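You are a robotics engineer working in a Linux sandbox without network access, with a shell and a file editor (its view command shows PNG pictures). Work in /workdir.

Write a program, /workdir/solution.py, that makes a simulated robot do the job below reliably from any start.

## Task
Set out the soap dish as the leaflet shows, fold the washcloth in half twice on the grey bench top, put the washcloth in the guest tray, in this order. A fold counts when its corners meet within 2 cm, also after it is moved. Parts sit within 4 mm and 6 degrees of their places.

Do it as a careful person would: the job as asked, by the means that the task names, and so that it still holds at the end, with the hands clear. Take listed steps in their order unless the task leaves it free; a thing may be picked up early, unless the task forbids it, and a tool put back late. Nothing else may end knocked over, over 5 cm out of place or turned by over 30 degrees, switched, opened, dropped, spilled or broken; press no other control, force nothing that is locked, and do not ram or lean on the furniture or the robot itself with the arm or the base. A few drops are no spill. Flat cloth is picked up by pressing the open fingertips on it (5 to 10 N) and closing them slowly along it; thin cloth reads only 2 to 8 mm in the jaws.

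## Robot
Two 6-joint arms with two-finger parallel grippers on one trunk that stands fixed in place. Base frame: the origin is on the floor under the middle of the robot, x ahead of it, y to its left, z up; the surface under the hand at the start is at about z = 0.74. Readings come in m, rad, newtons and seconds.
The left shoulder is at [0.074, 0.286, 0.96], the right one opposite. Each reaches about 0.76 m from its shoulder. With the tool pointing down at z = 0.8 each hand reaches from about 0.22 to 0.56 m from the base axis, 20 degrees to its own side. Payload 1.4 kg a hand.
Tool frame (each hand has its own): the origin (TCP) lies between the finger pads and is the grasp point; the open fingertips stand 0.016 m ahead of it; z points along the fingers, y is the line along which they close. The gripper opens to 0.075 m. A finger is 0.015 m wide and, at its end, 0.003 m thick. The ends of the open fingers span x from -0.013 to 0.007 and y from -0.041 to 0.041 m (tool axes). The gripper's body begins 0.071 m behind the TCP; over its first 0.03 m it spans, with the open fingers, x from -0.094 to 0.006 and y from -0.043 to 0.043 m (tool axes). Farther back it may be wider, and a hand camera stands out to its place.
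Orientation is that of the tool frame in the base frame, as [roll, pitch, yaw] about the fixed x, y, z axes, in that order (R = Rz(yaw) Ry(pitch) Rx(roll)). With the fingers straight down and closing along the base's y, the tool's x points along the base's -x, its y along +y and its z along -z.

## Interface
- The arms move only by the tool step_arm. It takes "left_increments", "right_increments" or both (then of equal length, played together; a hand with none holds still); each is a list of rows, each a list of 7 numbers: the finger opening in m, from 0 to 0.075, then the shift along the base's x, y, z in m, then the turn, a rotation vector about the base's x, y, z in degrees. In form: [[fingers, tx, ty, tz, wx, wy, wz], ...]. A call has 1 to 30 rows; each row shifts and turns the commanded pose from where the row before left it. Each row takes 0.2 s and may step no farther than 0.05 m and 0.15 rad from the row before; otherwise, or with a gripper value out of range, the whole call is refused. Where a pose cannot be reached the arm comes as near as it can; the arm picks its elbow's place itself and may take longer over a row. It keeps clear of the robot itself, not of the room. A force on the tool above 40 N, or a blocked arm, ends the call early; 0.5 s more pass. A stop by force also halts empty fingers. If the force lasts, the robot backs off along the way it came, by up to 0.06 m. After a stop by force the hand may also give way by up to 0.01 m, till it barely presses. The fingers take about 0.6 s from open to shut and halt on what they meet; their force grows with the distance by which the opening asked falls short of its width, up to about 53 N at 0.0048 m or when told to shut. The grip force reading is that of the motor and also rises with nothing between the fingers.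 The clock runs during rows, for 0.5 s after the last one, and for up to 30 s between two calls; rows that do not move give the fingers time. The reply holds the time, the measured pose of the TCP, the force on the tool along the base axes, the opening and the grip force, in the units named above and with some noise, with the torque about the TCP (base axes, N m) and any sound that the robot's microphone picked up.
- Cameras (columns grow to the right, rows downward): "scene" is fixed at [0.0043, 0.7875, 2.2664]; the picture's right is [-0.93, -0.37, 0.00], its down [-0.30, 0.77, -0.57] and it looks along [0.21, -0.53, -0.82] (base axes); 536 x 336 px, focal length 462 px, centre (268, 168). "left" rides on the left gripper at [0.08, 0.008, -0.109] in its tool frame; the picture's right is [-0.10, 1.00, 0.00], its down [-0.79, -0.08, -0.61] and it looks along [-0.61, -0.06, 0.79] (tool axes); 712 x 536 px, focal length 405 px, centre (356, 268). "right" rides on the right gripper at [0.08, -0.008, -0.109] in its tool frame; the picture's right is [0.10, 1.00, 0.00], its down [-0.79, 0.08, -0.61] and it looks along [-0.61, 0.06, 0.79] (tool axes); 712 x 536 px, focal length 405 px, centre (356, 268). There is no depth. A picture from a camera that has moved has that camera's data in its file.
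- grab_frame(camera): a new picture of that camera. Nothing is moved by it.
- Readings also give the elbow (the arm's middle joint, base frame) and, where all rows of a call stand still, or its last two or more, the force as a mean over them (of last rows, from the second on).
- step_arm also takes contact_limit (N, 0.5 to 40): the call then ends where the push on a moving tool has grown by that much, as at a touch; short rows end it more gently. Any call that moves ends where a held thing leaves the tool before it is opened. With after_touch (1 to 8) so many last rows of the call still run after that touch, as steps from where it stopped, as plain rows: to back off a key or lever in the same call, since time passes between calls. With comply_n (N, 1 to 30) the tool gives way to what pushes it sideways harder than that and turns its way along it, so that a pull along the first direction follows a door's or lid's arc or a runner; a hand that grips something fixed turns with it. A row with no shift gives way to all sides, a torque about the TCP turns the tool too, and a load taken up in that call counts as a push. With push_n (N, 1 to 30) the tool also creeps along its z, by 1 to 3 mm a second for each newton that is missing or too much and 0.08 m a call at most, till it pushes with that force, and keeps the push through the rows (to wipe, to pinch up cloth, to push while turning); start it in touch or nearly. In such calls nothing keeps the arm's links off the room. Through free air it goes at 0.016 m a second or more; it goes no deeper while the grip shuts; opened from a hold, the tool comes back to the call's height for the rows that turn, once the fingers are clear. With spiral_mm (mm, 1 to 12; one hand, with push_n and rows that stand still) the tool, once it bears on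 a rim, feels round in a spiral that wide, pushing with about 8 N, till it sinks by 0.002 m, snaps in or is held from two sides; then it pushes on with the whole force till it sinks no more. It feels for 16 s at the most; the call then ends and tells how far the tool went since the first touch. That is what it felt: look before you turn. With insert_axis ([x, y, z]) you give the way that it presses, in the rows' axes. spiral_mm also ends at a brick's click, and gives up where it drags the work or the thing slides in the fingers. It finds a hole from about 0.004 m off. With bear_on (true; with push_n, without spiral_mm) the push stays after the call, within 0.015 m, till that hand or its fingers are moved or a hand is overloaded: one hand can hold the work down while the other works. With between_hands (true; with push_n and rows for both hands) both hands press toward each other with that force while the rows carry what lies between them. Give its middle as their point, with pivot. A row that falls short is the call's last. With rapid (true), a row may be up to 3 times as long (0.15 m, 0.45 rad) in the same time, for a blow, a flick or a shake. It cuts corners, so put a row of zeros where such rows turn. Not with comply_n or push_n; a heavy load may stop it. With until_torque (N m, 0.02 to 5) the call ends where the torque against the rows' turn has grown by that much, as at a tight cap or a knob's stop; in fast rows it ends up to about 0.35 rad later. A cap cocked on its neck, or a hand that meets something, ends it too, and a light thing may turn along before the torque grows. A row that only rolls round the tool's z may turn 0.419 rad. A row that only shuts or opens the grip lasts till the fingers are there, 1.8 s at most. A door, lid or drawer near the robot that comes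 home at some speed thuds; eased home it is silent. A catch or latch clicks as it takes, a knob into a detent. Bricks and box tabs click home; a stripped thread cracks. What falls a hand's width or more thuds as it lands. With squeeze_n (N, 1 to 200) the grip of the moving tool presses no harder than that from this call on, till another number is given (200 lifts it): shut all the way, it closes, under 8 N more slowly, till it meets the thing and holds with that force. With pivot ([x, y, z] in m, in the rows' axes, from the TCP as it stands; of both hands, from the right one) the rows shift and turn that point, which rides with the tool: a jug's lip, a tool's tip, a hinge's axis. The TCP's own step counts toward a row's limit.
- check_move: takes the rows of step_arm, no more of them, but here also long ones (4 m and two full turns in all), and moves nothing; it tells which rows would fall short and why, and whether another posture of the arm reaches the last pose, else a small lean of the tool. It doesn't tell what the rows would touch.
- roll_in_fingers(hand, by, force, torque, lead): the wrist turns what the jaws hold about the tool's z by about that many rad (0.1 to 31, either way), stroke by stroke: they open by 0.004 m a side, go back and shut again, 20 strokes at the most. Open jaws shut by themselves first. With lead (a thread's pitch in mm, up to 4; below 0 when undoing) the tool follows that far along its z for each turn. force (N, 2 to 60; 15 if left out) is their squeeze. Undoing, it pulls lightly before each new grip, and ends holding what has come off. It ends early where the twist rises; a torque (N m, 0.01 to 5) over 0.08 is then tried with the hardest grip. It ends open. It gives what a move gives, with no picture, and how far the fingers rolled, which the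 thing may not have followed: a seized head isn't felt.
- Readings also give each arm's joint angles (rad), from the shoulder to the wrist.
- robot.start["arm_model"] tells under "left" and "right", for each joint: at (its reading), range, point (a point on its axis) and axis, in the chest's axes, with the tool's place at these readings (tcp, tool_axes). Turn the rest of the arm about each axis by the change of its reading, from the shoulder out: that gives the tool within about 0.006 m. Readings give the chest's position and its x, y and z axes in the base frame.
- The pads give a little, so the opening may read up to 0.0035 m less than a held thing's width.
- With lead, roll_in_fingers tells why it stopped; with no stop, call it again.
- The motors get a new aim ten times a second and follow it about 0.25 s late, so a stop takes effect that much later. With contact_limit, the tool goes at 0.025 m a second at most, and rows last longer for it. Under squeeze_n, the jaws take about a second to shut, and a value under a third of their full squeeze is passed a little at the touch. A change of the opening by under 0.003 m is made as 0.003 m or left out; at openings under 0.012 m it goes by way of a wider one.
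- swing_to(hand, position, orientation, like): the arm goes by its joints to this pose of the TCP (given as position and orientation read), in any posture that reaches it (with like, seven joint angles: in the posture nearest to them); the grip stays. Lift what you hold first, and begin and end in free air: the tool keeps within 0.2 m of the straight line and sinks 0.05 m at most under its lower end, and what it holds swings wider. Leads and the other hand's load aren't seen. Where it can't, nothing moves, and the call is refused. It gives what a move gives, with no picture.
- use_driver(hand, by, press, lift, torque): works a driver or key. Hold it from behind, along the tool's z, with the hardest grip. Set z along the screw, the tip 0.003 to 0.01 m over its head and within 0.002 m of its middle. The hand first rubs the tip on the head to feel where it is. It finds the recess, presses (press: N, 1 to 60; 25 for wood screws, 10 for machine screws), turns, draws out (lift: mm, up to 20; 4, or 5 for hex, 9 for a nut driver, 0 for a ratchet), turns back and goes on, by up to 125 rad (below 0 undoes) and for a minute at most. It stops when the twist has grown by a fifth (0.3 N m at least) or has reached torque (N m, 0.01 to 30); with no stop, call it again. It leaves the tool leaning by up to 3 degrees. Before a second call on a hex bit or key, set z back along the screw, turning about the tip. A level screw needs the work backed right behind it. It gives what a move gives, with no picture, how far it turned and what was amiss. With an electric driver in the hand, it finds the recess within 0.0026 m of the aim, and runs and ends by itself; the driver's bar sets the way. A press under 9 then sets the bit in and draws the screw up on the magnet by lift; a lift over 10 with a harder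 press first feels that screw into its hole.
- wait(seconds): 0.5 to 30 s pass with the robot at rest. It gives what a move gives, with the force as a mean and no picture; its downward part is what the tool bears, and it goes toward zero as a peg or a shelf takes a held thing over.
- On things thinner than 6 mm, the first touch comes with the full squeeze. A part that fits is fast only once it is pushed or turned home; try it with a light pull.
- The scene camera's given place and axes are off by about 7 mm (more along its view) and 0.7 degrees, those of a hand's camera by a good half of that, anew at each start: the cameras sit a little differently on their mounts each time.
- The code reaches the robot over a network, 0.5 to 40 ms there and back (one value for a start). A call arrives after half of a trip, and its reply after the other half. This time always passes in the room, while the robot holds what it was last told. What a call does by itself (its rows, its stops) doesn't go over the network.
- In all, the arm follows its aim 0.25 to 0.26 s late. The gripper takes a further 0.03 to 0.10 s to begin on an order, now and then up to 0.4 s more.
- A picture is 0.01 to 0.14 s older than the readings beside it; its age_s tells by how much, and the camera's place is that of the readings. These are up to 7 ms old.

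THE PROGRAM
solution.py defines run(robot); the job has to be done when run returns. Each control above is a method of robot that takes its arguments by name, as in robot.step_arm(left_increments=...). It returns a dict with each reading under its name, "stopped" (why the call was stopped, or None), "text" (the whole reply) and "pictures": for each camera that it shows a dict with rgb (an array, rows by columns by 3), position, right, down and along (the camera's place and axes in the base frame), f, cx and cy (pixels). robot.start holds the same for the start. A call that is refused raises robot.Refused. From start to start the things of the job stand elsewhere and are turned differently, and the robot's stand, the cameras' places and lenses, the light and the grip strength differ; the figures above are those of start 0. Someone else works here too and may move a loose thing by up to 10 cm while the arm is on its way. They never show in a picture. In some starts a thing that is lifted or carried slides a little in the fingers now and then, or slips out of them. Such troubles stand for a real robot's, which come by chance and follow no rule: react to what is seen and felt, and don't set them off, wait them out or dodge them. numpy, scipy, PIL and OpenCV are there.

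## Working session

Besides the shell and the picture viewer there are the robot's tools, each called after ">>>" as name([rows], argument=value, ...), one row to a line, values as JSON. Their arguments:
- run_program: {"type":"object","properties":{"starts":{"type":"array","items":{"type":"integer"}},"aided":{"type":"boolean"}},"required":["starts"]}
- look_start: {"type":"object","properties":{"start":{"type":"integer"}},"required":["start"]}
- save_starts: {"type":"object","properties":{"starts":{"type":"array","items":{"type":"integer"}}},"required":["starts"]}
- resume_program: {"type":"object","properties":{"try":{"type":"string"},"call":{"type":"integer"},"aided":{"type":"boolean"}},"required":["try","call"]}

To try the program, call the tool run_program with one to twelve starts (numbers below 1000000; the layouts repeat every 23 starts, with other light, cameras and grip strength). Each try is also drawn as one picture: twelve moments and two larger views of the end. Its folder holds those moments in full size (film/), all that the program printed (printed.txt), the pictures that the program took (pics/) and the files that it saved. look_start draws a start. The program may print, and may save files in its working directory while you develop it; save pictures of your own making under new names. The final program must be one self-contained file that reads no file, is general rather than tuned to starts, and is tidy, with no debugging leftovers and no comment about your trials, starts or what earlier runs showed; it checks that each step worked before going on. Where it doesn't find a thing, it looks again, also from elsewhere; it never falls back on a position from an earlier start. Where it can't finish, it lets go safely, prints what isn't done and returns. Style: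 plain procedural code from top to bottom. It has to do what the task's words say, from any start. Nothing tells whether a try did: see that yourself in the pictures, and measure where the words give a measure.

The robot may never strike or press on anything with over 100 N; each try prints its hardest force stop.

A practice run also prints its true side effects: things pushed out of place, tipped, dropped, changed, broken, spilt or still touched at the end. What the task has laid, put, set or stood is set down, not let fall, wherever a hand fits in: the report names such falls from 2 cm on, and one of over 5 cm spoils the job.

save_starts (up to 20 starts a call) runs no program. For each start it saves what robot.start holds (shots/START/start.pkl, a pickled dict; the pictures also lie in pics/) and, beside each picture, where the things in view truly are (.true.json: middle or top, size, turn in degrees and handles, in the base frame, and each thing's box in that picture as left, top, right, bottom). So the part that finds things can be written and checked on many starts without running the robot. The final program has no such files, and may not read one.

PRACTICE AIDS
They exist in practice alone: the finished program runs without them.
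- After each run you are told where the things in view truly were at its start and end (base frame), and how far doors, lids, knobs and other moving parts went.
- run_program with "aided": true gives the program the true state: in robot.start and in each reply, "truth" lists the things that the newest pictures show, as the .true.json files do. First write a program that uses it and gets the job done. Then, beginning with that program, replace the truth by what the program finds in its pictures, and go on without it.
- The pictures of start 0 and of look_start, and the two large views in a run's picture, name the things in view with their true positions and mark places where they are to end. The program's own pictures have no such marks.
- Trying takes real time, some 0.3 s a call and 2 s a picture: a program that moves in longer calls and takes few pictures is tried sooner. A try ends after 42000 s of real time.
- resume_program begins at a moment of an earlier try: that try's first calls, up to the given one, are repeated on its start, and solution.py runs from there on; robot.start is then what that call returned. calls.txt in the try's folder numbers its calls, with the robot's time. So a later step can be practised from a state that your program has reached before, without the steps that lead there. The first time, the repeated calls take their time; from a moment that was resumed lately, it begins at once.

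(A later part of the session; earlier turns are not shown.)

View /workdir/view/m.png

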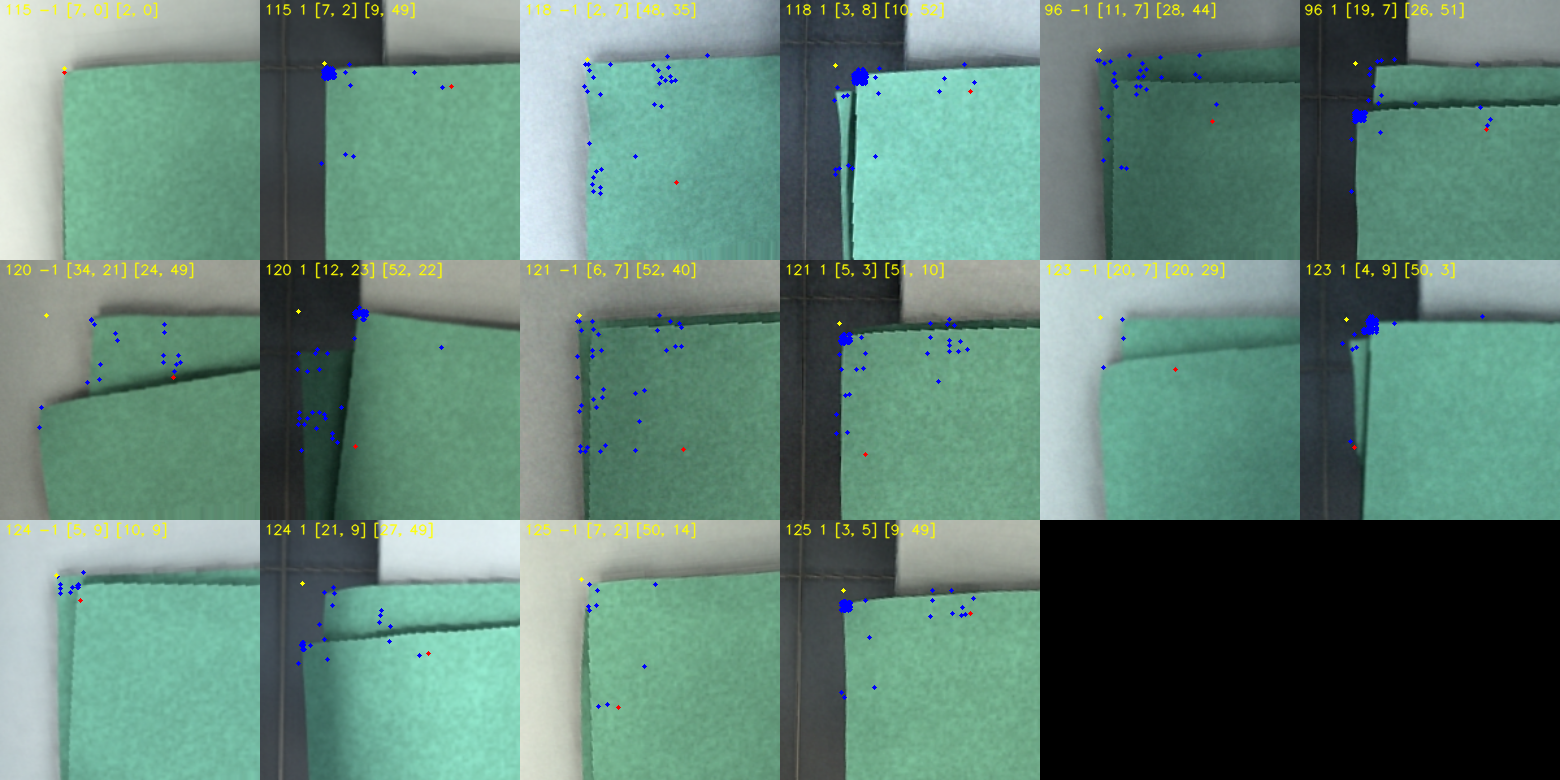

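```bash
cd /workdir; cat src/50_cloth.py
```

```text
# ------------------------------------------------------------------ seeing the cloth

SIDE = 0.272    # of the cloth when it lies flat
FINE = 0.001    # cell of its outline
BLUNT = 12      # the cost of taking a place on the outline that is no corner

# By the number of its folds: the size of the cloth's outline; how far that size, its sides and its corners
# may be off; and the level of its edge.
FOLDED_SIZE = np.array([(0.275, 0.275), (0.140, 0.281), (0.144, 0.136)])
FOLDED_PLAY = np.array([(0.011, 0.011, 0.008, 0.011), (0.005, 0.013, 0.013, 0.015), (0.011, 0.0075, 0.011, 0.014)])
EDGE_LEVEL = (0.002, 0.006, 0.012)


def cloth_outline(views, middle, level=0.002, span=0.3):
    """The outline of the green patch near middle that all the views agree on: points 1 mm apart,
    anticlockwise, and for each whether it is the cloth's own edge and not that of a view."""
    grid = grid_over(middle[:2] - span, middle[:2] + span, FINE)
    green, seen = np.ones(grid.shape[:2], bool), np.zeros(grid.shape[:2], bool)
    for view in views:
        view = view | {"blind": ndimage.maximum_filter(view["blind"], 15)}
        tone, shown = from_above(view, cv2.blur(shade(view, GREEN), (3, 3)), BENCH_Z + level, grid)
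        green &= (tone > 0.27) | (shown == 0)
        seen |= shown > 0
    mask = cv2.morphologyEx((green & seen).astype(np.uint8), cv2.MORPH_CLOSE, np.ones((3, 3)))
    _, labels, stats, centres = cv2.connectedComponentsWithStats(cv2.morphologyEx(mask, cv2.MORPH_OPEN, np.ones((3, 3))))
    pieces = (stats[:, cv2.CC_STAT_AREA] > 800) & (np.linalg.norm(centres * FINE - span, axis=1) < 0.2)
    mask = (pieces[labels] & (labels > 0)).astype(np.uint8)
    if not mask.any():
        return None
    mask |= cv2.fillConvexPoly(0 * mask, cv2.convexHull(cv2.findNonZero(mask)), 1) & ~seen
    contour = max(cv2.findContours(mask, cv2.RETR_EXTERNAL, cv2.CHAIN_APPROX_NONE)[0], key=cv2.contourArea)
    if cv2.contourArea(contour) * FINE ** 2 < 0.004:
        return None
    columns, rows = contour[::-1 if cv2.contourArea(contour, True) > 0 else 1, 0].T
    points = ndimage.gaussian_filter1d(grid[rows, columns], 1.0, axis=0, mode="wrap")
    along = np.cumsum(np.linalg.norm(points - np.roll(points, 1, 0), axis=1))
    even = np.searchsorted(along, np.arange(0, along[-1], FINE))
    sure = ndimage.minimum_filter(seen, 7, mode="constant")[rows, columns]
    return {"points": points[even], "sure": sure[even], "area": cv2.contourArea(contour) * FINE ** 2,
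            "middle": np.r_[(points.min(0) + points.max(0)) / 2, BENCH_Z]}


def grip_points(outline):
    """The outline's corners, and some places between them: for each its index and place, its heading into
    the cloth, and how unlike a square's corner it is."""
    points = outline["points"] @ [1, 1j]
    legs = {count: (np.roll(points, -count) - points, np.roll(points, count) - points) for count in (12, 32)}
    near, far = (np.angle(behind / (ahead + 1e-9)) % (2 * np.pi) for ahead, behind in legs.values())
    costs = (np.maximum(near - 95 * DEG, 0) / (15 * DEG)) ** 2 + ((far - 90 * DEG) / (25 * DEG)) ** 2
    sharp = (near + far == ndimage.minimum_filter1d(near + far, 41, mode="wrap")) & (np.maximum(near, far) < 135 * DEG)
    blunt = (np.arange(len(points)) % 30 == 0) & (far < 190 * DEG) & ~ndimage.maximum_filter1d(sharp, 41, mode="wrap")
    usable = ndimage.minimum_filter1d(outline["sure"], 25, mode="wrap") & (bench_margin(outline["points"]) > -0.005)
    return [{"index": i, "place": np.r_[outline["points"][i], BENCH_Z], "inwards": np.angle(legs[32][0][i]) + far[i] / 2,
             "cost": min(costs[i], 7) if sharp[i] else BLUNT} for i in np.flatnonzero((sharp | blunt) & usable)]


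def edge_cost(outline, first, second):
    """How unlike one of the cloth's edges the outline is, from one grip point anticlockwise to another."""
    points = np.roll(outline["points"] @ [1, 1j], -first["index"])
    points = points[:(second["index"] - first["index"]) % len(points) + 1] - points[0]
    bulge, excess = (points / np.exp(1j * np.angle(points[-1]))).imag, len(points) * FINE - SIDE - 0.008
    better, worse = sorted([first["cost"], second["cost"]])
    return max(120 * excess, -10 * excess) - 28 * bulge.min() + 90 * bulge.max() + 0.6 * better + 0.5 * worse


def box_of(outline, yaw=0.0):
    """The four straight sides that follow an outline, as a box whose x axis is near yaw: its pose, size and
    corners (near right, far right, far left, near left), and how far the outline strays from it."""
    points = outline["points"]
    angle = cv2.minAreaRect((points * 1000).astype(np.float32))[2] * DEG
    axes = yaw_matrix(yaw + wrap(angle - yaw, np.pi / 2))[:2, :2]
    local = points @ axes
    low, high = local.min(0), local.max(0)
    lines = {}
    for axis in (0, 1):
        inner = outline["sure"] & (abs(local[:, 1 - axis] - (low + high)[1 - axis] / 2) < 0.42 * (high - low)[1 - axis])
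        for end, edge in ((-1, low[axis]), (1, high[axis])):
            side = local[inner & (abs(local[:, axis] - edge) < 0.25 * (high - low)[axis])]
            lines[axis, end] = np.polyfit(side[:, 1 - axis], side[:, axis], 1) if len(side) > 30 else (0.0, edge)
    corners = []
    for sx, sy in ((-1, -1), (1, -1), (1, 1), (-1, 1)):
        (a, b), (c, d) = lines[0, sx], lines[1, sy]
        corners.append(axes @ np.linalg.solve([[1, -a], [-c, 1]], [b, d]))
    corners = np.c_[corners, np.full(4, BENCH_Z)]
    along, across = np.array([[-1, 1, 1, -1], [-1, -1, 1, 1]]) @ corners / 2
    both = unit(along) + unit(np.cross(across, UP))
    strays = [abs(cv2.pointPolygonTest(corners[:, :2].astype(np.float32), point, True))
              for point in points[outline["sure"]].tolist()]
    return {"pose": (corners.mean(0), yaw_matrix(np.arctan2(both[1], both[0]))), "corners": corners,
            "size": np.linalg.norm([along, across], axis=1), "stray": max(strays, default=1.0),
            "gaps": np.linalg.norm(points - corners[:, None, :2], axis=2).min(1)}


def lies_folded(box, folds, slack=1.0):
    """Whether a box is that of the cloth with so many neat folds."""
    return (np.r_[abs(box["size"] - FOLDED_SIZE[folds]), box["stray"], box["gaps"].max()] < slack * FOLDED_PLAY[folds]).all()


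def look_at_cloth(middle, folds):
    """The cloth's outline in pictures from both hands, with the fingers shut and out of the way."""
    for _ in range(3):
        views = []
        for hand in HANDS:
            ARM[hand]["grip"] = 0.0
            views.append(go_look(hand, np.r_[middle[:2], BENCH_Z], 0.42 - 0.05 * folds, lean=-25 * DEG, above=(5 + 4 * folds) * DEG))
        outline = cloth_outline([view for view in views if view], middle, EDGE_LEVEL[folds])
        if not outline or np.linalg.norm((outline["middle"] - middle)[:2]) < 0.06:
            break
        middle = outline["middle"]
    dbg("BOX", folds, bx(outline and box_of(outline)), outline and outline["area"] / SIDE ** 2, cloth_log(f"look {folds}"))
    return outline


def find_cloth(folds=0):
    """Looks for the cloth where the fixed camera shows it, and then all over the bench."""
    for hand in HANDS:
        park(hand)
    middle = work_place()
    rough = cloth_outline([look("scene")], middle, span=0.36)
    for place in ([rough["middle"]] if rough else []) + [middle, middle - 0.15 * Y, middle + 0.15 * Y]:
        outline = look_at_cloth(place, folds)
        if outline:
            return outline
    return None


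def work_place():
    """The middle of the part of the bench that both hands reach and that has room for the flat cloth."""
    position, axes = THINGS["tray"]
    tray_edge = position[1] + abs(axes[1, :2]) @ SHAPES["tray"]["size"][:2] / 2
    y = min(max(0.02, tray_edge + SIDE / 2 + 0.04), BENCH["left"] - SIDE / 2 - 0.03)
    return np.array([max(BENCH["front"] + 0.165, 0.41), y, BENCH_Z])


def fold_place():
    """Where the middle of the first fold is laid down, with the rest of the cloth beyond it."""
    return np.array([max(BENCH["front"] + 0.05, 0.345), work_place()[1], BENCH_Z])


# ------------------------------------------------------------------ handling the cloth

def clears_stand(hand, pose):
    """Whether the hand's camera and wrist keep ahead of the robot's own stand, or above it."""
    tcp, joints, _ = chain(hand, joints_for(hand, [pose])[0][0])
    camera = tcp[0] + tcp[1] @ (ARM[hand]["camera"][0] + TIP)
    return (camera[0] > 0.2 or camera[2] > 0.885) and (joints[3, 0] > 0.19 or joints[3, 2] > 0.93)


def pinch_pose(hand, point, yaw, least=10 * DEG):
    """The fingertips' pose for a pinch at this point, leaning as little as the reach allows; or None."""
    for lean in [*np.arange(least, 33 * DEG, 2 * DEG), 4 * DEG]:
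        pose = point, tool_axes(yaw, lean)
        if in_reach(hand, [pose, raised(pose, 0.06)], 0.06) and clears_stand(hand, pose):
            return pose
    return None


def glide(stops, step=0.02, **options):
    """Takes the fingertips through these poses without a halt, tipping the tools where the reach needs it.
    If the call is cut short, they go on from where they are."""
    last, paths = {hand: hand_pose(hand) for hand in stops[0]}, {hand: [] for hand in stops[0]}
    for stop in stops:
        count = 1 + int(max(apart(last[hand], pose, 0.18) for hand, pose in stop.items()) / step)
        for hand, pose in stop.items():
            paths[hand] += [lifted_joints(hand, between(last[hand], pose, (i + 1) / count)) for i in range(count)]
        last = stop
    for _ in range(3):
        if follow(paths, **options):
            break
        reached = sum(np.linalg.norm(path - ARM[hand]["q"], axis=1) for hand, path in paths.items()).argmin()
        paths = {hand: path[reached:] for hand, path in paths.items()}


def shifted(poses, shift):
    return {hand: (pose[0] + shift, pose[1]) for hand, pose in poses.items()}


def holds_cloth(hands):
    return all(ARM[hand]["width"] > 0.001 for hand in hands)


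def hover_over(hand, pose, opening, level=0.002, height=0.06):
    """Goes over a place where the cloth is to be pinched, and gives its outline as seen from there."""
    ARM[hand]["grip"] = opening
    travel(hand, raised(pose, height), 0.84)
    return cloth_outline([still_look(hand)], pose[0], level)


def poise(poses):
    """Brings the fingertips to these poses with care that both stand equally high."""
    move(poses, 0.012)
    for slack in (0.0015, 0.0015, 0.0018, 0.0022, 0.003):
        off = {hand: joints_for(hand, [pose])[0] for hand, pose in poses.items() if apart(hand_pose(hand), pose, 0.12) > slack}
        if off:
            follow(off)


def shut_slowly(hands):
    widths = {hand: min(ARM[hand]["width"], ARM[hand]["grip"]) for hand in hands}
    steps = np.arange(1, 3 + max(max(widths.values()) - 0.012, 0) // 0.004) * 0.004
    return send({hand: still_rows(list(np.where(width - steps > 0.0119, width - steps, 0.0)) + [0.0, 0.0])
                 for hand, width in widths.items()}, squeeze_n=200)


def pinch(poses, thickness=0.003, force=7):
    """Presses the open fingertips on the cloth and closes them slowly along it."""
    poise(shifted(poses, (thickness + 0.007) * UP))
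    dbg("over", pinch_log(poses))
    move(shifted(poses, (thickness - 0.002) * UP), 0.005, touching=True)
    for _ in range(3):
        press(poses, force)
        dbg("pressed", pinch_log(poses))
        if shut_slowly(poses):
            break
    dbg("closed", pinch_log(poses))
    for hand in poses:
        ARM[hand]["grip"] = 0.0
    return holds_cloth(poses)


def release(hands, opening=0.03):
    """Opens the fingers on cloth that lies on something, and draws them back clear of it."""
    for hand in hands:
        ARM[hand]["grip"] = opening
    for _ in range(2):
        if send({hand: still_rows([opening] * 3) for hand in hands}):
            break
    poses = {hand: hand_pose(hand) for hand in hands}
    glide([{hand: (pose[0] + 0.06 * UP - 0.07 * pose[1][:, 2] * [1, 1, 0], pose[1]) for hand, pose in poses.items()}], 0.014)


def drape(ends, way, path):
    """Lays down cloth that hangs from the hands, so that it trails behind them. They go along way to the
    poses ends; path tells how far before and how high over these they pass."""
    stops = [shifted(ends, height * UP - before * way) for before, height in path]
    glide(stops[:1], rest=3)
    dbg("hanging", cloth_log("hanging"), [ps(hand_pose(hand)) for hand in ends])
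    glide(stops[1:], 0.015)
    dbg("draped", pinch_log(stops[-1]), cloth_log("draped"))
    held = holds_cloth(ends)
    release(ends)
    return held


def path_onto_bench(length, thickness):
    """A path for drape that drags the lower edge a good way, so that no corner stays tucked under."""
    return [(length + 0.1, length + 0.038), (length + 0.06, length - 0.004), (length, length - 0.032),
            (0.04, 0.04), (0.0, 0.008 + thickness)]


# ------------------------------------------------------------------ spreading the cloth

def corner_grip(hand, corner, way):
    """How to pinch a corner so that it lies untwisted once the hands have drawn the cloth along way:
    the cost, pose and opening of the pinch and the hand's last heading; None if out of reach."""
    side, opening = 1 if hand == "left" else -1, 0.03 if corner["cost"] < BLUNT else 0.045
    for cost, across in enumerate(np.array([45, 70, -45, 90, 20, 0, -20]) * DEG):   # best across an edge
        twist, last = side * way[0] * across, 90 * DEG + way[0] * (45 * DEG - across)
        inset = 0.022 + 0.003 * abs(np.sin(2 * twist)) + (opening / 2 - 0.018) * np.sin(twist) ** 2
        point = corner["place"] + inset * heading(corner["inwards"] - 10 * DEG * np.sin(2 * twist))
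        pose = last < 120 * DEG and pinch_pose(hand, point, corner["inwards"] + twist)
        if pose:
            return {"cost": 0.3 * cost, "pose": pose, "opening": opening, "last": -side * np.clip(last, 40 * DEG, 90 * DEG)}
    return None


def arm_points(hand, pose):
    """Points along the forearm and round the hand, with the fingertips at this pose."""
    joints = chain(hand, joints_for(hand, [pose])[0][0])[1]
    body = pose[0] + np.array([(0, 0, 0), (-0.06, 0, -0.1), (0.06, 0, -0.12)]) @ pose[1].T
    return np.r_[np.linspace(joints[2], joints[3], 5), joints[4:], body]


def out_of_the_way(left, right):
    """The left hand's pose, leant away and moved aside as little as leaves room for a pinch by the right hand."""
    taken = np.r_[arm_points("right", right), arm_points("right", raised(right, 0.06))]
    points = np.linspace(left[0], np.r_[right[0][:2], left[0][2]] + 0.22 * Y, 11)
    poses = [left] + [(point, tool_axes(-80 * DEG, 38 * DEG)) for point in points]
    return next((pose for pose in poses if in_reach("left", [pose]) and clears_stand("left", pose)
                 and cdist(arm_points("left", pose), taken).min() > 0.125), poses[-1])


def blame_on(point, doubts):
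    """doubts lists places with what counts against taking them."""
    return sum(blame for place, blame in doubts if np.linalg.norm(point["place"] - place) < 0.03)
< truncated lines 288-436 >
...and, box):
    """The pose for a pinch at the middle of the box's left or right side."""
    side = 1 if hand == "left" else -1
    axes = box["pose"][1]
    point = box["corners"][[2, 3] if hand == "left" else [0, 1]].mean(0) + axes @ [0.0073 - side * 0.0013, -side * 0.02, 0]
    return pinch_pose(hand, point, yaw_of(axes) - side * np.pi / 2, 12 * DEG)


def pinch_sides(box, opening):
    poses = {}
    for hand in HANDS:
        pose = side_grip(hand, box)
        seen = pose and box_near(hover_over(hand, pose, opening), box)
        poses[hand] = seen and side_grip(hand, seen)
        if not poses[hand]:
            return None
    dbg("fold 1 at", [ps(p) for p in poses.values()])
    if pinch(poses):
        dbg("pinched", cloth_log("pinched"), look("left") and look("right") and "")
        return poses
    return release(HANDS)


def fold_first(box):
    """Pinches the flat cloth at the middle of both sides, lifts it till the halves hang together, and lays it down."""
    opening = 0.05
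    poses = pinch_sides(box, opening)
    if not poses:
        return False
    length = SIDE / 2 - opening / 2 + 0.003
    glide([shifted(poses, (length + 0.038) * UP)])
    half = np.linalg.norm(poses["left"][0] - poses["right"][0]) / 2 + 0.001
    middle = fold_place()
    ends = {hand: tipped((middle + side * half * Y, tool_axes(-side * np.pi / 2, 12 * DEG)), X, 30 * DEG)
            for hand, side in zip(HANDS, (1, -1))}
    return drape(ends, -X, path_onto_bench(length, 0.006))


def slide(hand, grip, frame, goal, thickness):
    """Presses the open fingertips on the cloth and slides it, so that frame comes to goal."""
    ARM[hand]["grip"] = 0.07
    travel(hand, raised(grip, 0.05), 0.84)
    poise({hand: raised(grip, thickness + 0.007)})
    move({hand: raised(grip, thickness - 0.002)}, 0.005, touching=True)
    press([hand], 3)
    held = compose(inverse(frame), raised(grip, hand_pose(hand)[0][2] - grip[0][2]))
    beyond = goal[0] + 0.014 * unit(goal[0] - frame[0]), goal[1]
    count = 2 + int(apart(frame, beyond, 0.1) / 0.008)
    poses = [compose(between(frame, beyond, (i + 1) / count), held) for i in range(count)]
    dbg("slide room", joints_for(hand, poses)[1].min())
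    follow({hand: [lifted_joints(hand, pose) for pose in poses]}, push=3)
    back_off(hand, 0.06)


def over_the_edge(box):
    """Slides the strip till its left end stands out over the bench's edge, and gives its box there."""
    for _ in range(5):
        box = close_box("left", box, 1)
        if not box:
            return None
        axes, end, edge = box["pose"][1], box["corners"][[2, 3]].mean(0), BENCH["left"]
        dbg("overhang", end[1] - edge, edge)
        if 0.015 < end[1] - edge < 0.025 and abs(yaw_of(axes)) < 6 * DEG and abs(end[0] - fold_place()[0] - 0.055) < 0.02:
            return box
        goal = flat_pose(fold_place()[0] + 0.055, edge + 0.0215 - box["size"][1] / 2, BENCH_Z, 0)
        slide("left", (end - 0.065 * axes[:, 1], axes @ tool_axes(-np.pi / 2, 5 * DEG)), box["pose"], goal, 0.006)
        box = box | {"pose": goal}
    return None


def take_end(point, way):
    """Shuts the left hand on both layers of the strip's end at this point. Gives the tool's axes as they would be
    without the tilt, or None if it got nothing."""
    for tilt, lean in product(np.array([55, 50, 45]) * DEG, np.array([10, 15, 20, 25]) * DEG):
        upright = tool_axes(np.arctan2(way[0], -way[1]), lean)
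        grip = tipped((point + 0.005 * UP, upright), way, tilt)
        if in_reach("left", [grip, (grip[0] - 0.05 * way, grip[1])], 0.08):
            break
    dbg("end grip", tilt / DEG, lean / DEG)
    ARM["left"]["grip"] = 0.07
    travel("left", (grip[0] - 0.05 * way + 0.01 * UP, grip[1]), 0.84)
    poise({"left": grip})
    shut_slowly(["left"])
    ARM["left"]["grip"] = 0.0
    dbg("end gripped", look("left") and "", cloth_log("gripped"))
    return upright if ARM["left"]["width"] > 0.0015 else release(["left"])


def far_corner(box, side):
    """The strip's far left (1) or far right (-1) corner, from a close look at it."""
    ahead, outwards = box["pose"][1][:, 0], side * box["pose"][1][:, 1]
    rough = box["corners"][2 if side > 0 else 1]
    inside = rough - 0.025 * (ahead + outwards)
    view = go_look("left", inside, 0.24, yaw_of(box["pose"][1]) - bearing("left", inside), -12 * DEG, above=22 * DEG)
    outline = view and cloth_outline([view], inside, EDGE_LEVEL[1], 0.15)
    if not outline:
        return rough
    local = (outline["points"][outline["sure"]] - inside[:2]) @ np.c_[ahead, outwards][:2]
    reach = [local[abs(local[:, 1 - axis]) < 0.012, axis].max(initial=0.0) for axis in (0, 1)]
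    dbg("far corner", side, rough[:2], (np.array(reach) - 0.025) * 1000, cloth_log("corner"))
    return inside + reach[0] * ahead + reach[1] * outwards if abs(np.array(reach) - 0.025).max() < 0.02 else rough


def fold_second(box):
    """Takes both layers of the strip's end where it stands out over the edge, and lays it on the other end."""
    box = over_the_edge(box)
    if not box:
        return False
    ahead, way = box["pose"][1][:, 0], -box["pose"][1][:, 1]
    last, first = far_corner(box, -1), far_corner(box, 1)
    depth = min(first[1] - BENCH["left"] - 0.003, 0.016)
    upright = take_end(first + depth * way - 0.05 * ahead, way)
    if upright is None:
        return False
    start = hand_pose("left")[0] * [1, 1, 0] + BENCH_Z * UP
    end = last + (start - first) @ ahead * ahead - (start - first) @ way * way + 0.002 * (ahead - way)
    radius = np.linalg.norm(end - start) / 2

    def at(along, height, tilt):
        return {"left": tipped(((start + end) / 2 + along * (end - start) / 2 + height * radius * UP, upright), -way, tilt * DEG)}

    glide([at(-0.97, 0.25, -45), at(-0.5, 0.72, -15), at(0, 0.85, 10), at(0.5, 0.68, 30), at(0.7, 0.52, 42)], 0.013)
    settle("left", tip_pose("left", lifted_joints("left", at(0.7, 0.52, 42)["left"])), 0.002)
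    dbg("mid", (hand_pose("left")[0] - at(0.7, 0.52, 42)["left"][0]) * 1000, first, last, start, end, look("left") and "", cloth_log("mid"))
    glide([at(*TRY.get("arc", (0.82, 0.38, 45))), at(1, 0.15, 50)], 0.01)
    dbg("end down", (hand_pose("left")[0] - at(1, 0.15, 50)["left"][0]) * 1000, look("left") and "", cloth_log("down"))
    held = holds_cloth(["left"])
    release(["left"], 0.022)
    set_grip("left", 0.05, 3)
    return held


def fold_again(outline, folds):
    """Makes the next fold of a cloth that has so many, anew if the fingers miss it. Gives its outline after that."""
    for _ in range(3):
        (fold_first, fold_second)[folds](box_of(outline))
        outline = find_cloth(folds + 1)
        if not outline or not lies_folded(box_of(outline), folds, 1.5):
            break
    return outline


def fold_twice():
    """Gives the box of the neatly folded cloth, or None. After a fold that comes out askew it begins anew."""
    outline, doubts = find_cloth(), []
    for slack in (1.0, 1.0, 1.15, 1.3, 1.5):
        outline = lay_flat(outline, doubts)
        checkpoint("flat")
        outline = outline and fold_again(outline, 0)
        checkpoint("half")
        if outline and lies_folded(box_of(outline), 1, slack):
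            outline = fold_again(outline, 1)
            checkpoint("quarter")
        if not outline:
            break
        box = box_of(outline)
        if lies_folded(box, 2, slack):
            return box
        fold_ends = box["corners"][[0, 3] if box["size"][1] > 0.2 else [0, 2, 3]]
        doubts = [(end, 6) for end in fold_ends]
    return None


# ------------------------------------------------------------------ bringing the cloth to the tray

def well_middle():
    return compose(THINGS["tray"], flat_pose(0, WELL_Y, TRAY_FLOOR, 0))[0]


def edge_grip(hand, point, inwards, tilt, opening=0.0):
    """The pose of a hand that points along inwards with one finger over the other, the lower one's tip at this point."""
    point = point + opening / 2 * (np.cos(tilt * DEG) * inwards + np.sin(tilt * DEG) * UP)
    return {hand: tipped((point, tool_axes(np.arctan2(-inwards[0], inwards[1]))), inwards, tilt * DEG)}


def grip_all_layers(hand, least):
    """Shuts the fingers on an edge of the folded cloth, and tells whether it is at least this thick."""
    shut_slowly([hand])
    ARM[hand]["grip"] = 0.0
    dbg("layers", hand, ARM[hand]["width"], look(hand) and "", corner_log(hand + " shut"))
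    return ARM[hand]["width"] > least


def take_near_side(box):
    """Slides a finger of the left hand along the bench top under the folded cloth's near side, and grips that."""
    inwards, ARM["left"]["grip"] = box["pose"][1][:, 0], 0.06
    edge = box["corners"][0] + 0.03 * box["pose"][1][:, 1]

    def at(depth, height):
        return edge_grip("left", edge + depth * inwards + height * UP, inwards, 45, 0.06)

    travel("left", at(-0.014, 0.03)["left"], 0.84)
    poise(at(-0.01, 0.01))
    move(at(-0.01, 0.001), 0.005, touching=True)
    press(["left"], 1.5)
    dbg("on bench", pinch_log(at(-0.01, 0.002)))
    level = hand_pose("left")[0][2] - at(0, 0)["left"][0][2]
    for lift in (0.0015, 0.003, 0.0045):
        goal = at(0.006, level + lift)
        move(goal, 0.005, touching=True, contact_limit=25)
        dbg("under", pinch_log(at(0.006, 0.002)), look("left") and "")
        if (goal["left"][0] - hand_pose("left")[0]) @ inwards < 0.004:
            return grip_all_layers("left", 0.006)
        move(at(-0.01, level + lift + 0.0015), 0.005, touching=True)
    return False


def take_right_side(box):
    """The left hand lifts the near side, so that the right side gapes, and lays it on a finger of the right hand."""
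    (ahead, inwards, _), low = box["pose"][1].T, hand_pose("left")
    edge = box["corners"][1] - 0.06 * ahead

    def at(depth, height, opening=0.07):
        return edge_grip("right", edge + depth * inwards + height * UP, inwards, 62, opening)

    glide([{"left": (low[0] + 0.06 * UP + 0.015 * ahead + 0.008 * inwards, low[1])}], 0.012)
    ARM["right"]["grip"] = 0.07
    travel("right", at(-0.03, 0.02)["right"], 0.84)
    poise(at(-0.012, 0.003))
    dbg("before", pinch_log(at(-0.012, 0.003)), look("right") and "", corner_log("propped"))
    if not holds_cloth(["left"]):
        return False
    move(at(0.03, 0.003), 0.007, touching=True)
    dbg("in", pinch_log(at(0.03, 0.003)), look("right") and "")
    glide([{"left": (low[0] - 0.008 * ahead, low[1])}], 0.012)
    ARM["right"]["grip"] = 0.045
    move(at(0.022, 0.006, 0.045), 0.004, touching=True)
    return grip_all_layers("right", 0.0077)


def take_folded(box):
    """Lifts the folded cloth by all four layers of its right side, which keeps their corners together."""
    right = close_box("right", box, 2)
    left = right and close_box("left", right, 2)
    if not left:
        return False
    held = take_near_side(left) and take_right_side(right)
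    release(["left"], 0.04)
    park("left")
    if not held:
        release(["right"], 0.045)
        return False
    start, inwards = hand_pose("right")[0], right["pose"][1][:, 1]
    glide([edge_grip("right", start + 0.045 * UP + 0.005 * inwards, inwards, 62),
           edge_grip("right", np.r_[(start + 0.05 * inwards)[:2], BENCH_Z + 0.205], inwards, 10)], 0.014)
    dbg("hanging", look("right") and "", corner_log("hanging"))
    return holds_cloth(["right"])


def path_into_tray():
    """The right hand's way that lowers the hanging cloth at one side of the compartment and draws it across.
    The layers stay as they lie once they touch down, so the fingers are as level by then as the soap dish allows.
    Of the four such ways it is the one that the arm follows best."""
    T = TRY.get("T", 64)
    path = ((-0.06, 0.2, 10), (-0.05, 0.15, T), (-0.05, 0.112, T), (-0.028, 0.088, T), (-0.006, 0.068, 62), (0.022, 0.046, 50), (0.04, 0.026, 42))
    plans = []
    for angle in np.arange(4) * np.pi / 2:
        way = THINGS["tray"][1] @ heading(angle)
        middle = well_middle() + 0.009 * np.cross(UP, way)
        stops = [edge_grip("right", middle + along * way + up * UP, -way, tilt) for along, up, tilt in path]
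        misses = [apart(tip_pose("right", lifted_joints("right", stop["right"])), stop["right"]) for stop in stops]
        plans.append((np.mean(misses), stops))
    dbg("ways", [round(float(p[0]) / 0.06 / DEG) for p in plans], "tray yaw", round(yaw_of(THINGS["tray"][1]) / DEG))
    return min(plans, key=lambda plan: plan[0])[1]


def lay_in_tray():
    """Lays the hanging cloth down in the compartment, and gives its heading there."""
    stops = path_into_tray()
    glide(stops[:1], 0.016, rest=3)
    if holds_cloth(["right"]):
        glide(stops[1:], 0.011)
        dbg("laid", pinch_log(stops[-1]), look("right") and "", corner_log("laid"))
    release(["right"], 0.03)
    return yaw_of(stops[-1]["right"][1])


def cloth_at_tray():
    """The cloth's outline, if it lies in the tray's compartment or half over its wall."""
    well, ARM["right"]["grip"] = well_middle(), 0.0
    views = [go_look("right", well, 0.28, swing, -15 * DEG, above=16 * DEG) for swing in (-0.4, 0.4)]
    found = measure(views[0], "tray", THINGS["tray"], 0.12)
    note_tray(found["pose"] if found else THINGS["tray"])
    well = well_middle()
    outline = cloth_outline([view for view in views if view], well, TRAY_FLOOR + EDGE_LEVEL[2], 0.17)
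    dbg("BOX tray", bx(outline and box_of(outline)), "well", well, outline and overhang(outline), cloth_log("tray"))
    return outline if outline and np.linalg.norm(outline["middle"] - well) < 0.11 else None


def overhang(outline):
    """How far the cloth stands out of the tray's compartment."""
    return abs((outline["points"] - well_middle()[:2]) @ THINGS["tray"][1][:2, :2]).max() - WELL / 2


def draw_in(outline):
    """Slides cloth that lies partly on the tray's wall to the middle of the compartment."""
    well = well_middle()
    shift = (well - outline["middle"]) * [1, 1, 0]
    point = well - shift + 0.045 * unit(shift)
    yaw = bearing("right", point)
    grip = pinch_pose("right", point, yaw + wrap(np.arctan2(shift[1], shift[0]) - yaw, np.pi), 5 * DEG)
    if grip:
        slide("right", grip, (point, LEVEL), (point + shift, LEVEL), 0.012)


def put_in_tray(box):
    """Brings the folded cloth into the tray. Gives its outline and box there, or None if it lost its shape on the way."""
    for _ in range(4):
        find_tray_with("right")
        if take_folded(box):
            yaw = lay_in_tray()
            outline = cloth_at_tray()
            for _ in range(2):
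                if outline and overhang(outline) > 0.003:
                    draw_in(outline)
                    outline = cloth_at_tray()
            if outline:
                return outline, box_of(outline, yaw)
        outline = find_cloth(2)
        box = outline and box_of(outline, yaw_of(box["pose"][1]))
        if not box or not lies_folded(box, 2, 1.5):
            break
    return None
```

```bash
cd /workdir; sed -n 286,440p src/50_cloth.py
```

```text
    """doubts lists places with what counts against taking them."""
    return sum(blame for place, blame in doubts if np.linalg.norm(point["place"] - place) < 0.03)


def choose_corners(outline, doubts):
    """The two places of the outline that most likely are the ends of one of the cloth's edges, and the way to draw them."""
    edges, plans = [], []
    for ends in permutations(grip_points(outline), 2):
        if 0.16 < np.linalg.norm(ends[0]["place"] - ends[1]["place"]) < SIDE + 0.025:
            edges.append((edge_cost(outline, *ends) + sum(blame_on(end, doubts) for end in ends), ends))
    for (cost, ends), sign in product(sorted(edges, key=lambda edge: edge[0])[:20], (-1, 1)):
        corners = dict(zip(HANDS, ends[::-sign]))
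        across = unit(corners["left"]["place"] - corners["right"]["place"])[1]
        left, right = (across > -0.1 and corner_grip(hand, corners[hand], sign * X) for hand in HANDS)
        if left and right:
            start = raised(left["pose"], 0.025)
            drag = np.linalg.norm(out_of_the_way(start, right["pose"])[0] - start[0])
            plans.append((cost + 0.2 * (left["cost"] + right["cost"]) + 3 * drag - 0.7 * across, corners, sign * X))
    dbg("pairs", [(round(float(p[0]), 1), p[1]["left"]["place"][:2].round(3).tolist(), p[1]["right"]["place"][:2].round(3).tolist(), int(p[2][0])) for p in sorted(plans, key=lambda p: p[0])[:3]])
    return min(plans, key=lambda plan: plan[0])[1:] if plans else None


def corner_near(outline, corner):
    """The grip point of a closer look that stands for this corner: the corner as it was if a finger hides it."""
    if not outline:
        return None
    near = [(point["cost"] + (np.linalg.norm(point["place"] - corner["place"]) / 0.018) ** 2, point)
            for point in grip_points(outline)]
    if np.linalg.norm(outline["points"][~outline["sure"]] - corner["place"][:2], axis=1).min(initial=1) < 0.013:
        near.append((BLUNT - 2, corner))
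    cost, point = min(near, key=lambda entry: entry[0], default=(np.inf, None))
    return point if cost < 2 * BLUNT else None


def pinch_corner(hand, corner, way):
    """Goes over a corner, chooses the pinch anew from what shows there, and lifts the corner a little.
    Gives the hand's heading for laying it down, or None."""
    grip = corner_grip(hand, corner, way)
    for _ in range(3):
        corner = corner_near(hover_over(hand, grip["pose"], grip["opening"]), corner)
        grip = corner and corner_grip(hand, corner, way)
        dbg("corner", hand, corner and (corner["place"][:2], round(corner["inwards"] / DEG), round(float(corner["cost"]), 1)), grip and (ps(grip["pose"]), round(grip["last"] / DEG)))
        if not grip:
            break
        ARM[hand]["grip"] = grip["opening"]
        pinch({hand: grip["pose"]})
        glide([{hand: raised(grip["pose"], 0.025)}], 0.01)
        if holds_cloth([hand]):
            return grip["last"]
    return None


def take_corners(corners, way):
    """Pinches one corner after the other. Gives the last headings of the hands that got theirs, and lets go
    unless both did."""
    park("right")
    yaws = {}
    for hand in HANDS:
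        if yaws:
            glide([{"left": out_of_the_way(hand_pose("left"), corner_grip(hand, corners[hand], way)["pose"])}], 0.012)
            dbg("aside", cloth_log("aside"))
        yaw = pinch_corner(hand, corners[hand], way)
        if yaw is None:
            release(["left"])
            break
        yaws[hand] = yaw
    return yaws


def trail_out(hand):
    """Lays down cloth that hangs from one hand, drawn out aslant so that its corners show."""
    side = 1 if hand == "left" else -1
    way = heading(side * 140 * DEG)
    park(OTHER[hand])
    drape({hand: (work_place() + 0.17 * way, tool_axes(-side * 50 * DEG, 10 * DEG))}, way,
          [(0.34, 0.37), (0.31, 0.3), (0.12, 0.09), (0.0, 0.012)])


def spread(yaws, way):
    """Lifts the cloth by the two held corners, stretches their edge and draws it down flat onto the bench.
    Gives the places where these corners then lie."""
    middle = work_place()

    def parted(half, x=0.38, z=BENCH_Z + 0.3):
        lean = np.interp(half, (0.05, 0.11), (30, 16)) * DEG
        return {hand: (np.array([x, middle[1] + side * half, z]), tool_axes(yaws[hand], lean)) for hand, side in zip(HANDS, (1, -1))}

    half = min(np.linalg.norm(hand_pose("left")[0] - hand_pose("right")[0]) / 2, 0.106)
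    glide([{hand: raised(hand_pose(hand), 0.08) for hand in HANDS}, parted(half)])
    while half < 0.165 and holds_cloth(HANDS) and (hand_pose("left")[0] - hand_pose("right")[0])[1] / 2 > half - 0.003:
        half += 0.006
        glide([parted(half)])
        dbg("stretch", half, (hand_pose("left")[0] - hand_pose("right")[0]) / 2)
    if not holds_cloth(HANDS):
        trail_out(max(HANDS, key=lambda hand: ARM[hand]["width"]))
        return []
    ends = parted(half, middle[0] + 0.125 * way[0], BENCH_Z)
    sweep = ((0.28, 0.29), (0.25, 0.24), (0.2, 0.205), (0.08, 0.2))   # combs the lower corners backwards
    glide([shifted(ends, height * UP - before * way) for before, height in sweep])
    glide([shifted(ends, 0.29 * UP - 0.08 * way)])
    drape(ends, way, [(0.3, 0.29), (0.275, 0.245), (0.22, 0.19), (0.115, 0.085), (0.0, 0.012)])
    return [ends[hand][0] + 0.016 * (way + side * Y) for hand, side in zip(HANDS, (1, -1))]


def shake_out(outline, doubts=()):
    """Lifts the cloth by one corner, so that it falls open, and lays it down on the free part of the bench."""
    grips = [(point["cost"] + blame_on(point, doubts) + grip["cost"], hand, point)
             for hand in HANDS for point in grip_points(outline) if (grip := corner_grip(hand, point, -X))]
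    if grips:
        _, hand, point = min(grips, key=lambda entry: entry[0])
        park(OTHER[hand])
        if pinch_corner(hand, point, -X):
            glide([{hand: raised(hand_pose(hand), 0.32)}])
            trail_out(hand)


def lay_flat(outline, doubts):
    """Spreads the cloth till the pictures show it flat. Gives its outline then, or None."""
    for attempt in range(12):
        if not outline or lies_folded(box_of(outline), 0, 1 + 0.08 * attempt):
            return outline
        choice = choose_corners(outline, doubts)
        if not choice or len(doubts) > 4 or (attempt == 0 and outline["area"] < 0.31 * SIDE ** 2):
            shake_out(outline, doubts)
            doubts = []
        elif len(yaws := take_corners(*choice)) < 2:
            doubts = doubts + [(choice[0][HANDS[len(yaws)]]["place"], 4)]
        else:
            doubts = [(place, 1) for place in spread(yaws, choice[1])]
        outline = find_cloth()
    return None


# ------------------------------------------------------------------ folding the cloth

def box_near(outline, box):
    """The box as a closer look shows it, if it still lies there."""
    seen = outline and box_of(outline, yaw_of(box["pose"][1]))
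    dbg("box near", bx(seen))
    return seen if seen and np.linalg.norm(seen["pose"][0] - box["pose"][0]) < 0.03 else None


def close_box(hand, box, folds):
    """The box of a cloth with so many folds as a close picture from this hand shows it, or None."""
    middle, ARM[hand]["grip"] = box["pose"][0], 0.0
    swing = yaw_of(box["pose"][1]) - bearing(hand, middle)
    view = go_look(hand, middle, 0.14 + 0.6 * box["size"].max(), swing, -12 * DEG, above=16 * DEG)
    return view and box_near(cloth_outline([view], middle, EDGE_LEVEL[folds]), box)


def side_grip(hand, box):
    """The pose for a pinch at the middle of the box's left or right side."""
    side = 1 if hand == "left" else -1
    axes = box["pose"][1]
    point = box["corners"][[2, 3] if hand == "left" else [0, 1]].mean(0) + axes @ [0.0073 - side * 0.0013, -side * 0.02, 0]
```

```bash
cd /workdir; cat dev/tc.py; cat src/60_job.py; cat dev/e16.py dev/e17.py; cat dev/lib.py
```

```text
from lib import *
import re
def corner_steps(view, rough, sides, level, thr=0.022, debug=None):
    cell = 0.0005
    local = grid_over((-0.075, -0.075), (0.025, 0.025), cell)
    grid = rough[:2] + local @ sides[:, :2]
    tones, shown = from_above(view, np.dstack([view["log"][..., 1], 0.5 * shade(view, GREEN)]), BENCH_Z + level, grid)
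    green = ndimage.binary_opening((tones[..., 1] > 0.135) & (shown > 0), iterations=2)
    clear = ndimage.minimum_filter(shown, 13) > 0
    lines = [cv2.line(np.zeros((91, 91), np.float32), (43, 45), (1, 45 + slant), 1) for slant in range(-15, 16, 3)]
    legs = []
    for axis in (0, 1):
        step = 4 * (ndimage.gaussian_filter1d(tones, 1.2, axis, 1) - ndimage.gaussian_filter1d(tones, 4.0, axis, 1))
        step = np.clip(step, -0.06, 0.06) * clear[..., None]
        legs.append(np.max([abs(cv2.filter2D(step, -1, (line.T if axis else line) / line.sum())).max(2) for line in lines], axis=0))
    score = np.minimum(*legs) * ndimage.binary_dilation(green, iterations=3)
    peaks = (score > thr) & (score == ndimage.maximum_filter(score, 5)) & (local > -0.05).all(2)
    top = min(local[peaks], key=sum) if peaks.any() else np.zeros(2)
    near = local[green & (local > top - 0.012).all(2)]
    outer = near.max(0) if len(near) else top
    if debug is not None:
        im = np.clip(from_above(view, view['rgb'].astype(np.float32), BENCH_Z + level, grid)[0][..., ::-1] * 1.5, 0, 255).astype(np.uint8)
        im = cv2.resize(im, None, fx=1.3, fy=1.3)
        for p, c in [(q, (255, 0, 0)) for q in local[peaks]] + [(top, (0, 0, 255)), (outer, (0, 255, 255))]:
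            cv2.circle(im, tuple(((p[::-1] + 0.075) / cell * 1.3).round().astype(int).tolist()), 2, c, -1)
        debug.append(im[::-1, ::-1].copy())
    return top, outer, peaks.any()
if __name__=='__main__':
    ims=[];lab=[]
    for run in sys.argv[1:]:
        vs=load_run(run); L=open(f'/workdir/runs/{run}/dbg.txt').read()
        for m in list(re.finditer(r'\[(\d+)\] far corner (-?1) \[\s*(\S+)\s+(\S+)\s*\]',L))[:2]:
            v=[v for v in vs if v['n']<=int(m[1]) and v['camera']=='left'][-1]; c0=np.array([float(m[3]),float(m[4])]); s=int(m[2])
            C=np.array(v['truth']['washcloth']['own_corners']); C=C[np.argsort(np.linalg.norm(C[:,:2]-c0,axis=1))[:2]]
            r=corner_steps(v,c0,np.array([X,s*Y]),0.008,debug=ims)
            lab.append(f"{run[9:]} {s} {abs((C[1]-C[0])[:2]*1000).round().astype(int).tolist()} {((r[1]-r[0])*1000).round().astype(int).tolist()}")
    mont(ims,6,1.0,lab,'/workdir/view/m.png')


# ------------------------------------------------------------------ the job

def see_to_cloth():
    """Folds the cloth and lays it in the tray; if it gets there untidy, takes it out and begins anew.
    Tells what is left undone, or None."""
    for slack, last in ((1.15, False), (1.3, False), (1.4, True)):
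        box = fold_twice()
        if not box:
            return "the washcloth isn't folded, nor in the tray"
        stowed = put_in_tray(box)
        checkpoint("stowed")
        if stowed and overhang(stowed[0]) < 0.006 and lies_folded(stowed[1], 2, slack):
            return None
        if stowed and not last:
            shake_out(stowed[0])
    return "the washcloth doesn't lie neatly folded in the tray"


def do_job():
    """Takes the steps in their order. Tells what is left undone, or None."""
    if not survey():
        return "the tray or a part of the soap dish wasn't found, so nothing is set out or folded"
    checkpoint("survey")
    for name in PARTS:
        if not set_out(name):
            return f"the {name} isn't in its place, and the washcloth isn't folded, nor in the tray"
        checkpoint(name)
    checkpoint("parts")
    undone = see_to_cloth()
    if not (is_seated("soap", 1.6) or is_seated("soap", 1.6) or set_out("soap")):
        return "the soap isn't in its place" + (f", and {undone}" if undone else "")
    return undone


def clear_hands():
    """Sets down whatever a hand still holds, and takes both hands away."""
    for hand in HANDS:
        if ARM[hand]["grip"] == 0 and ARM[hand]["width"] > 0.002:
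            position, axes = hand_pose(hand)
            move({hand: (np.r_[position[:2], BENCH_Z + 0.008], axes)}, 0.01, touching=True, contact_limit=10)
            let_go(hand)
    for hand in HANDS:
        park(hand)


def run(robot):
    set_up(robot)
    try:
        undone = do_job()
    except robot.Refused as refusal:
        undone = f"the job was broken off, because a call was refused ({refusal})"
    clear_hands()
    print(f"Not done: {undone}." if undone else "The soap dish is set out, and the folded washcloth lies in the tray.")
_WALL = time.time(); CAP = 100 * 60
class TimeUp(Exception): pass
_getattr = Proxy.__getattr__
def _capped(s, name):
    if time.time() - _WALL > CAP: raise TimeUp()
    return _getattr(s, name)
Proxy.__getattr__ = _capped
COUNT = {}; LINE = []
_checkpoint = checkpoint
def checkpoint(name):
    COUNT[name] = COUNT.get(name, 0) + 1
    _checkpoint(f'{name}{COUNT[name] if COUNT[name] > 1 else ""}'); dbg('WALL', round((time.time() - _WALL) / 60), 'sim', ROBOT['reply']['time_s'])
    if name == 'parts': LINE.append(f"{ROBOT['link'].n} " + parts_report())
    if name in ('quarter', 'stowed'): corner_log(name)
    c = true_cloth()
    if c is None: return
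    d = lambda i, j: np.linalg.norm((c[i] - c[j])[:2]) * 1000
    if name == 'flat': LINE.append(f"F{min(d(i, i - 1) for i in range(4)):.0f}")
    if name == 'half': LINE.append(f"H{min(max(d(0, 3), d(1, 2)), max(d(0, 1), d(2, 3))):.0f}")
    if name in ('quarter', 'stowed'): LINE.append(f"{name[0].upper()}{max(d(i, j) for i in range(4) for j in range(i)):.0f}")
def _count(name, mark):
    f = globals()[name]
    def g(*a, **k): LINE.append(mark); return f(*a, **k)
    globals()[name] = g
for _n, _m in (('spread', 's'), ('shake_out', 'k'), ('take_folded', 't'), ('lay_in_tray', 'l'), ('draw_in', 'd')): _count(_n, _m)
def parts_report():
    t = true_pose('tray'); out = ''
    for n in PARTS:
        p = ROBOT['link'].truth.get(_NAMES[n])
        if p and t:
            o = compose(inverse(seat_of(n, t)), true_pose(n)); out += f"{n[0]}{(o[0]*1000).round().astype(int).tolist()}{round(wrap(yaw_of(o[1]), np.pi) / DEG)}/{p['tilt']} ".replace(', ', ',')
    return out
def run(robot):
    try: _run(Proxy(robot))
    except TimeUp: LINE.append('time up')
    except Exception: dbg(traceback.format_exc()); LINE.append('EXC')
    LINE.append(f'wall {(time.time() - _WALL) / 60:.0f}')
    dbg('SUMMARY', *LINE); print(*LINE)
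CAP = 84 * 60
def corner_looks():
    ARM['right']['grip'] = 0.0
    c = np.r_[true_cloth().mean(0)[:2], BENCH_Z + 0.012]
    go_look('right', c, 0.18, 0.0, -15 * DEG, above=12 * DEG); dbg('LOOK top')
    go_look('right', c, 0.18, 1.2, 10 * DEG, above=6 * DEG, floor=0.8); dbg('LOOK side')
def shift_now():
    look('scene'); c = true_cloth()[TRY['ORDER']] @ TRY['AX'] * 1000
    xy = max(np.linalg.norm((a - b)[:2]) for a in c for b in c)
    return f"s{(c[2, 1] + c[3, 1] - c[0, 1] - c[1, 1]) / 2:.0f},x{(c[2, 0] + c[3, 0] - c[0, 0] - c[1, 0]) / 2:.0f},i{(c[1, 0] + c[2, 0] - c[0, 0] - c[3, 0]) / 2:.0f}={xy:.0f}"
STARTS = [115, 116, 117, 118, 96, 120, 121, 122, 123, 124, 125, 126]
def experiment(robot):
    set_up(robot); k = STARTS.index(start_number())
    TRY['arc'] = (0.82, 0.38, 45) if k % 2 == 0 else (0.98, 0.36, 48); LINE.append('arc' + 'LH'[k % 2])
    TRY['T'] = 64 if k // 2 % 2 == 0 else 76
    survey(); checkpoint('survey')
    for name in PARTS:
        if not set_out(name): LINE.append('no ' + name); return
        checkpoint(name)
    checkpoint('parts')
    box = fold_twice()
    if not box: return
    LINE.append(shift_now()); corner_looks()
    stowed = put_in_tray(box); checkpoint('stowed'); LINE.append(f"T{TRY['T']} " + shift_now()); corner_looks()
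def run(robot):
    try: experiment(Proxy(robot))
    except TimeUp: LINE.append('time up')
    except Exception: dbg(traceback.format_exc()); LINE.append('EXC')
    LINE.append(f'wall {(time.time() - _WALL) / 60:.0f}')
    dbg('SUMMARY', *LINE); print(*LINE)
import glob,pickle,sys,json,os
for _f in sorted(glob.glob('/workdir/src/*.py')): exec(compile(open(_f).read(),_f,'exec'))
np.set_printoptions(precision=4,suppress=True,linewidth=200)
from mont import mont
class Fake:
    def __init__(s,st): s.start=st
def shot(s): return pickle.load(open(f'/workdir/shots/{s}/start.pkl','rb'))
NAMES={'tray':'guest tray','dish':'soap dish','rest':'slatted soap rest','soap':'soap bar'}
def truth_poses(things):
    o={}
    for n,m in NAMES.items():
        for t in things:
            if t['name']==m and 'centre' in t: o[n]=flat_pose(*t['centre'][:2],t['foot_top_z'][0],t['yaw']*DEG)
    return o
def layout(s):
    T=json.load(open(f'/workdir/shots/{s%23}/pics/000_scene.true.json'))['things'];return truth_poses(T),T
def overlay(view,items,im=None,zoom=1):
    im=cv2.resize(view['rgb'][...,::-1],None,fx=zoom,fy=zoom,interpolation=cv2.INTER_CUBIC) if im is None else im
    for name,pose,col in items:
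        P,_,_=visible_edges(view,name,pose,{})
        for u in (project(view,P)+0.5)*zoom-0.5: cv2.circle(im,(int(round(u[0])),int(round(u[1]))),0 if zoom<2 else 1,col,-1)
    return im
def dbg(*a): print(*[(f'{x:.4f}' if isinstance(x,(float,np.floating)) else x) for x in a])
def checkpoint(n): pass
def ps(p): return f'({p[0][0]:.4f} {p[0][1]:.4f} {p[0][2]:.4f} | {yaw_of(p[1])/DEG:.1f})'
def load_run(run,fresh=True):
    d=f'/workdir/runs/{run}'
    arm,vs=pickle.load(open(d+'/views.pkl','rb'))
    ARM.clear();ARM.update(arm);THINGS.clear();MARKS.clear();SIGHTS.clear()
    files=[f for f in sorted(glob.glob(d+'/pics/*.png'),key=lambda f:int(os.path.basename(f).split('_')[0])) if not os.path.basename(f).startswith('000')]
    out=[]
    for v,f in zip(vs,files):
        assert f.endswith(v['camera']+'.png'),(f,v['camera'])
        rgb=cv2.imread(f)[...,::-1].copy()
        w=dict(v,rgb=rgb,file=f,log=np.log(cv2.GaussianBlur(rgb.astype(np.float32),(0,0),0.8)+6))
        w['true']=truth_poses(list(v['truth'].values()))
        if v['camera'] in HANDS:
            h=v['camera']; ARM[h]['error']=v['error'][h]; ARM[h]['camera']=v['mount'][h]; refresh(w)
        else: w['blind']=np.zeros(rgb.shape[:2],bool)
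        out.append(w)
    return out
def use(v):
    for h in HANDS: ARM[h]['error']=v['error'][h]; ARM[h]['camera']=v['mount'][h]; ARM[h]['q']=v['qs'][h]; ARM[h]['width']=v['widths'][h]
    BENCH.update(v.get('bench',{}))
def true_lie(n): return ''
```

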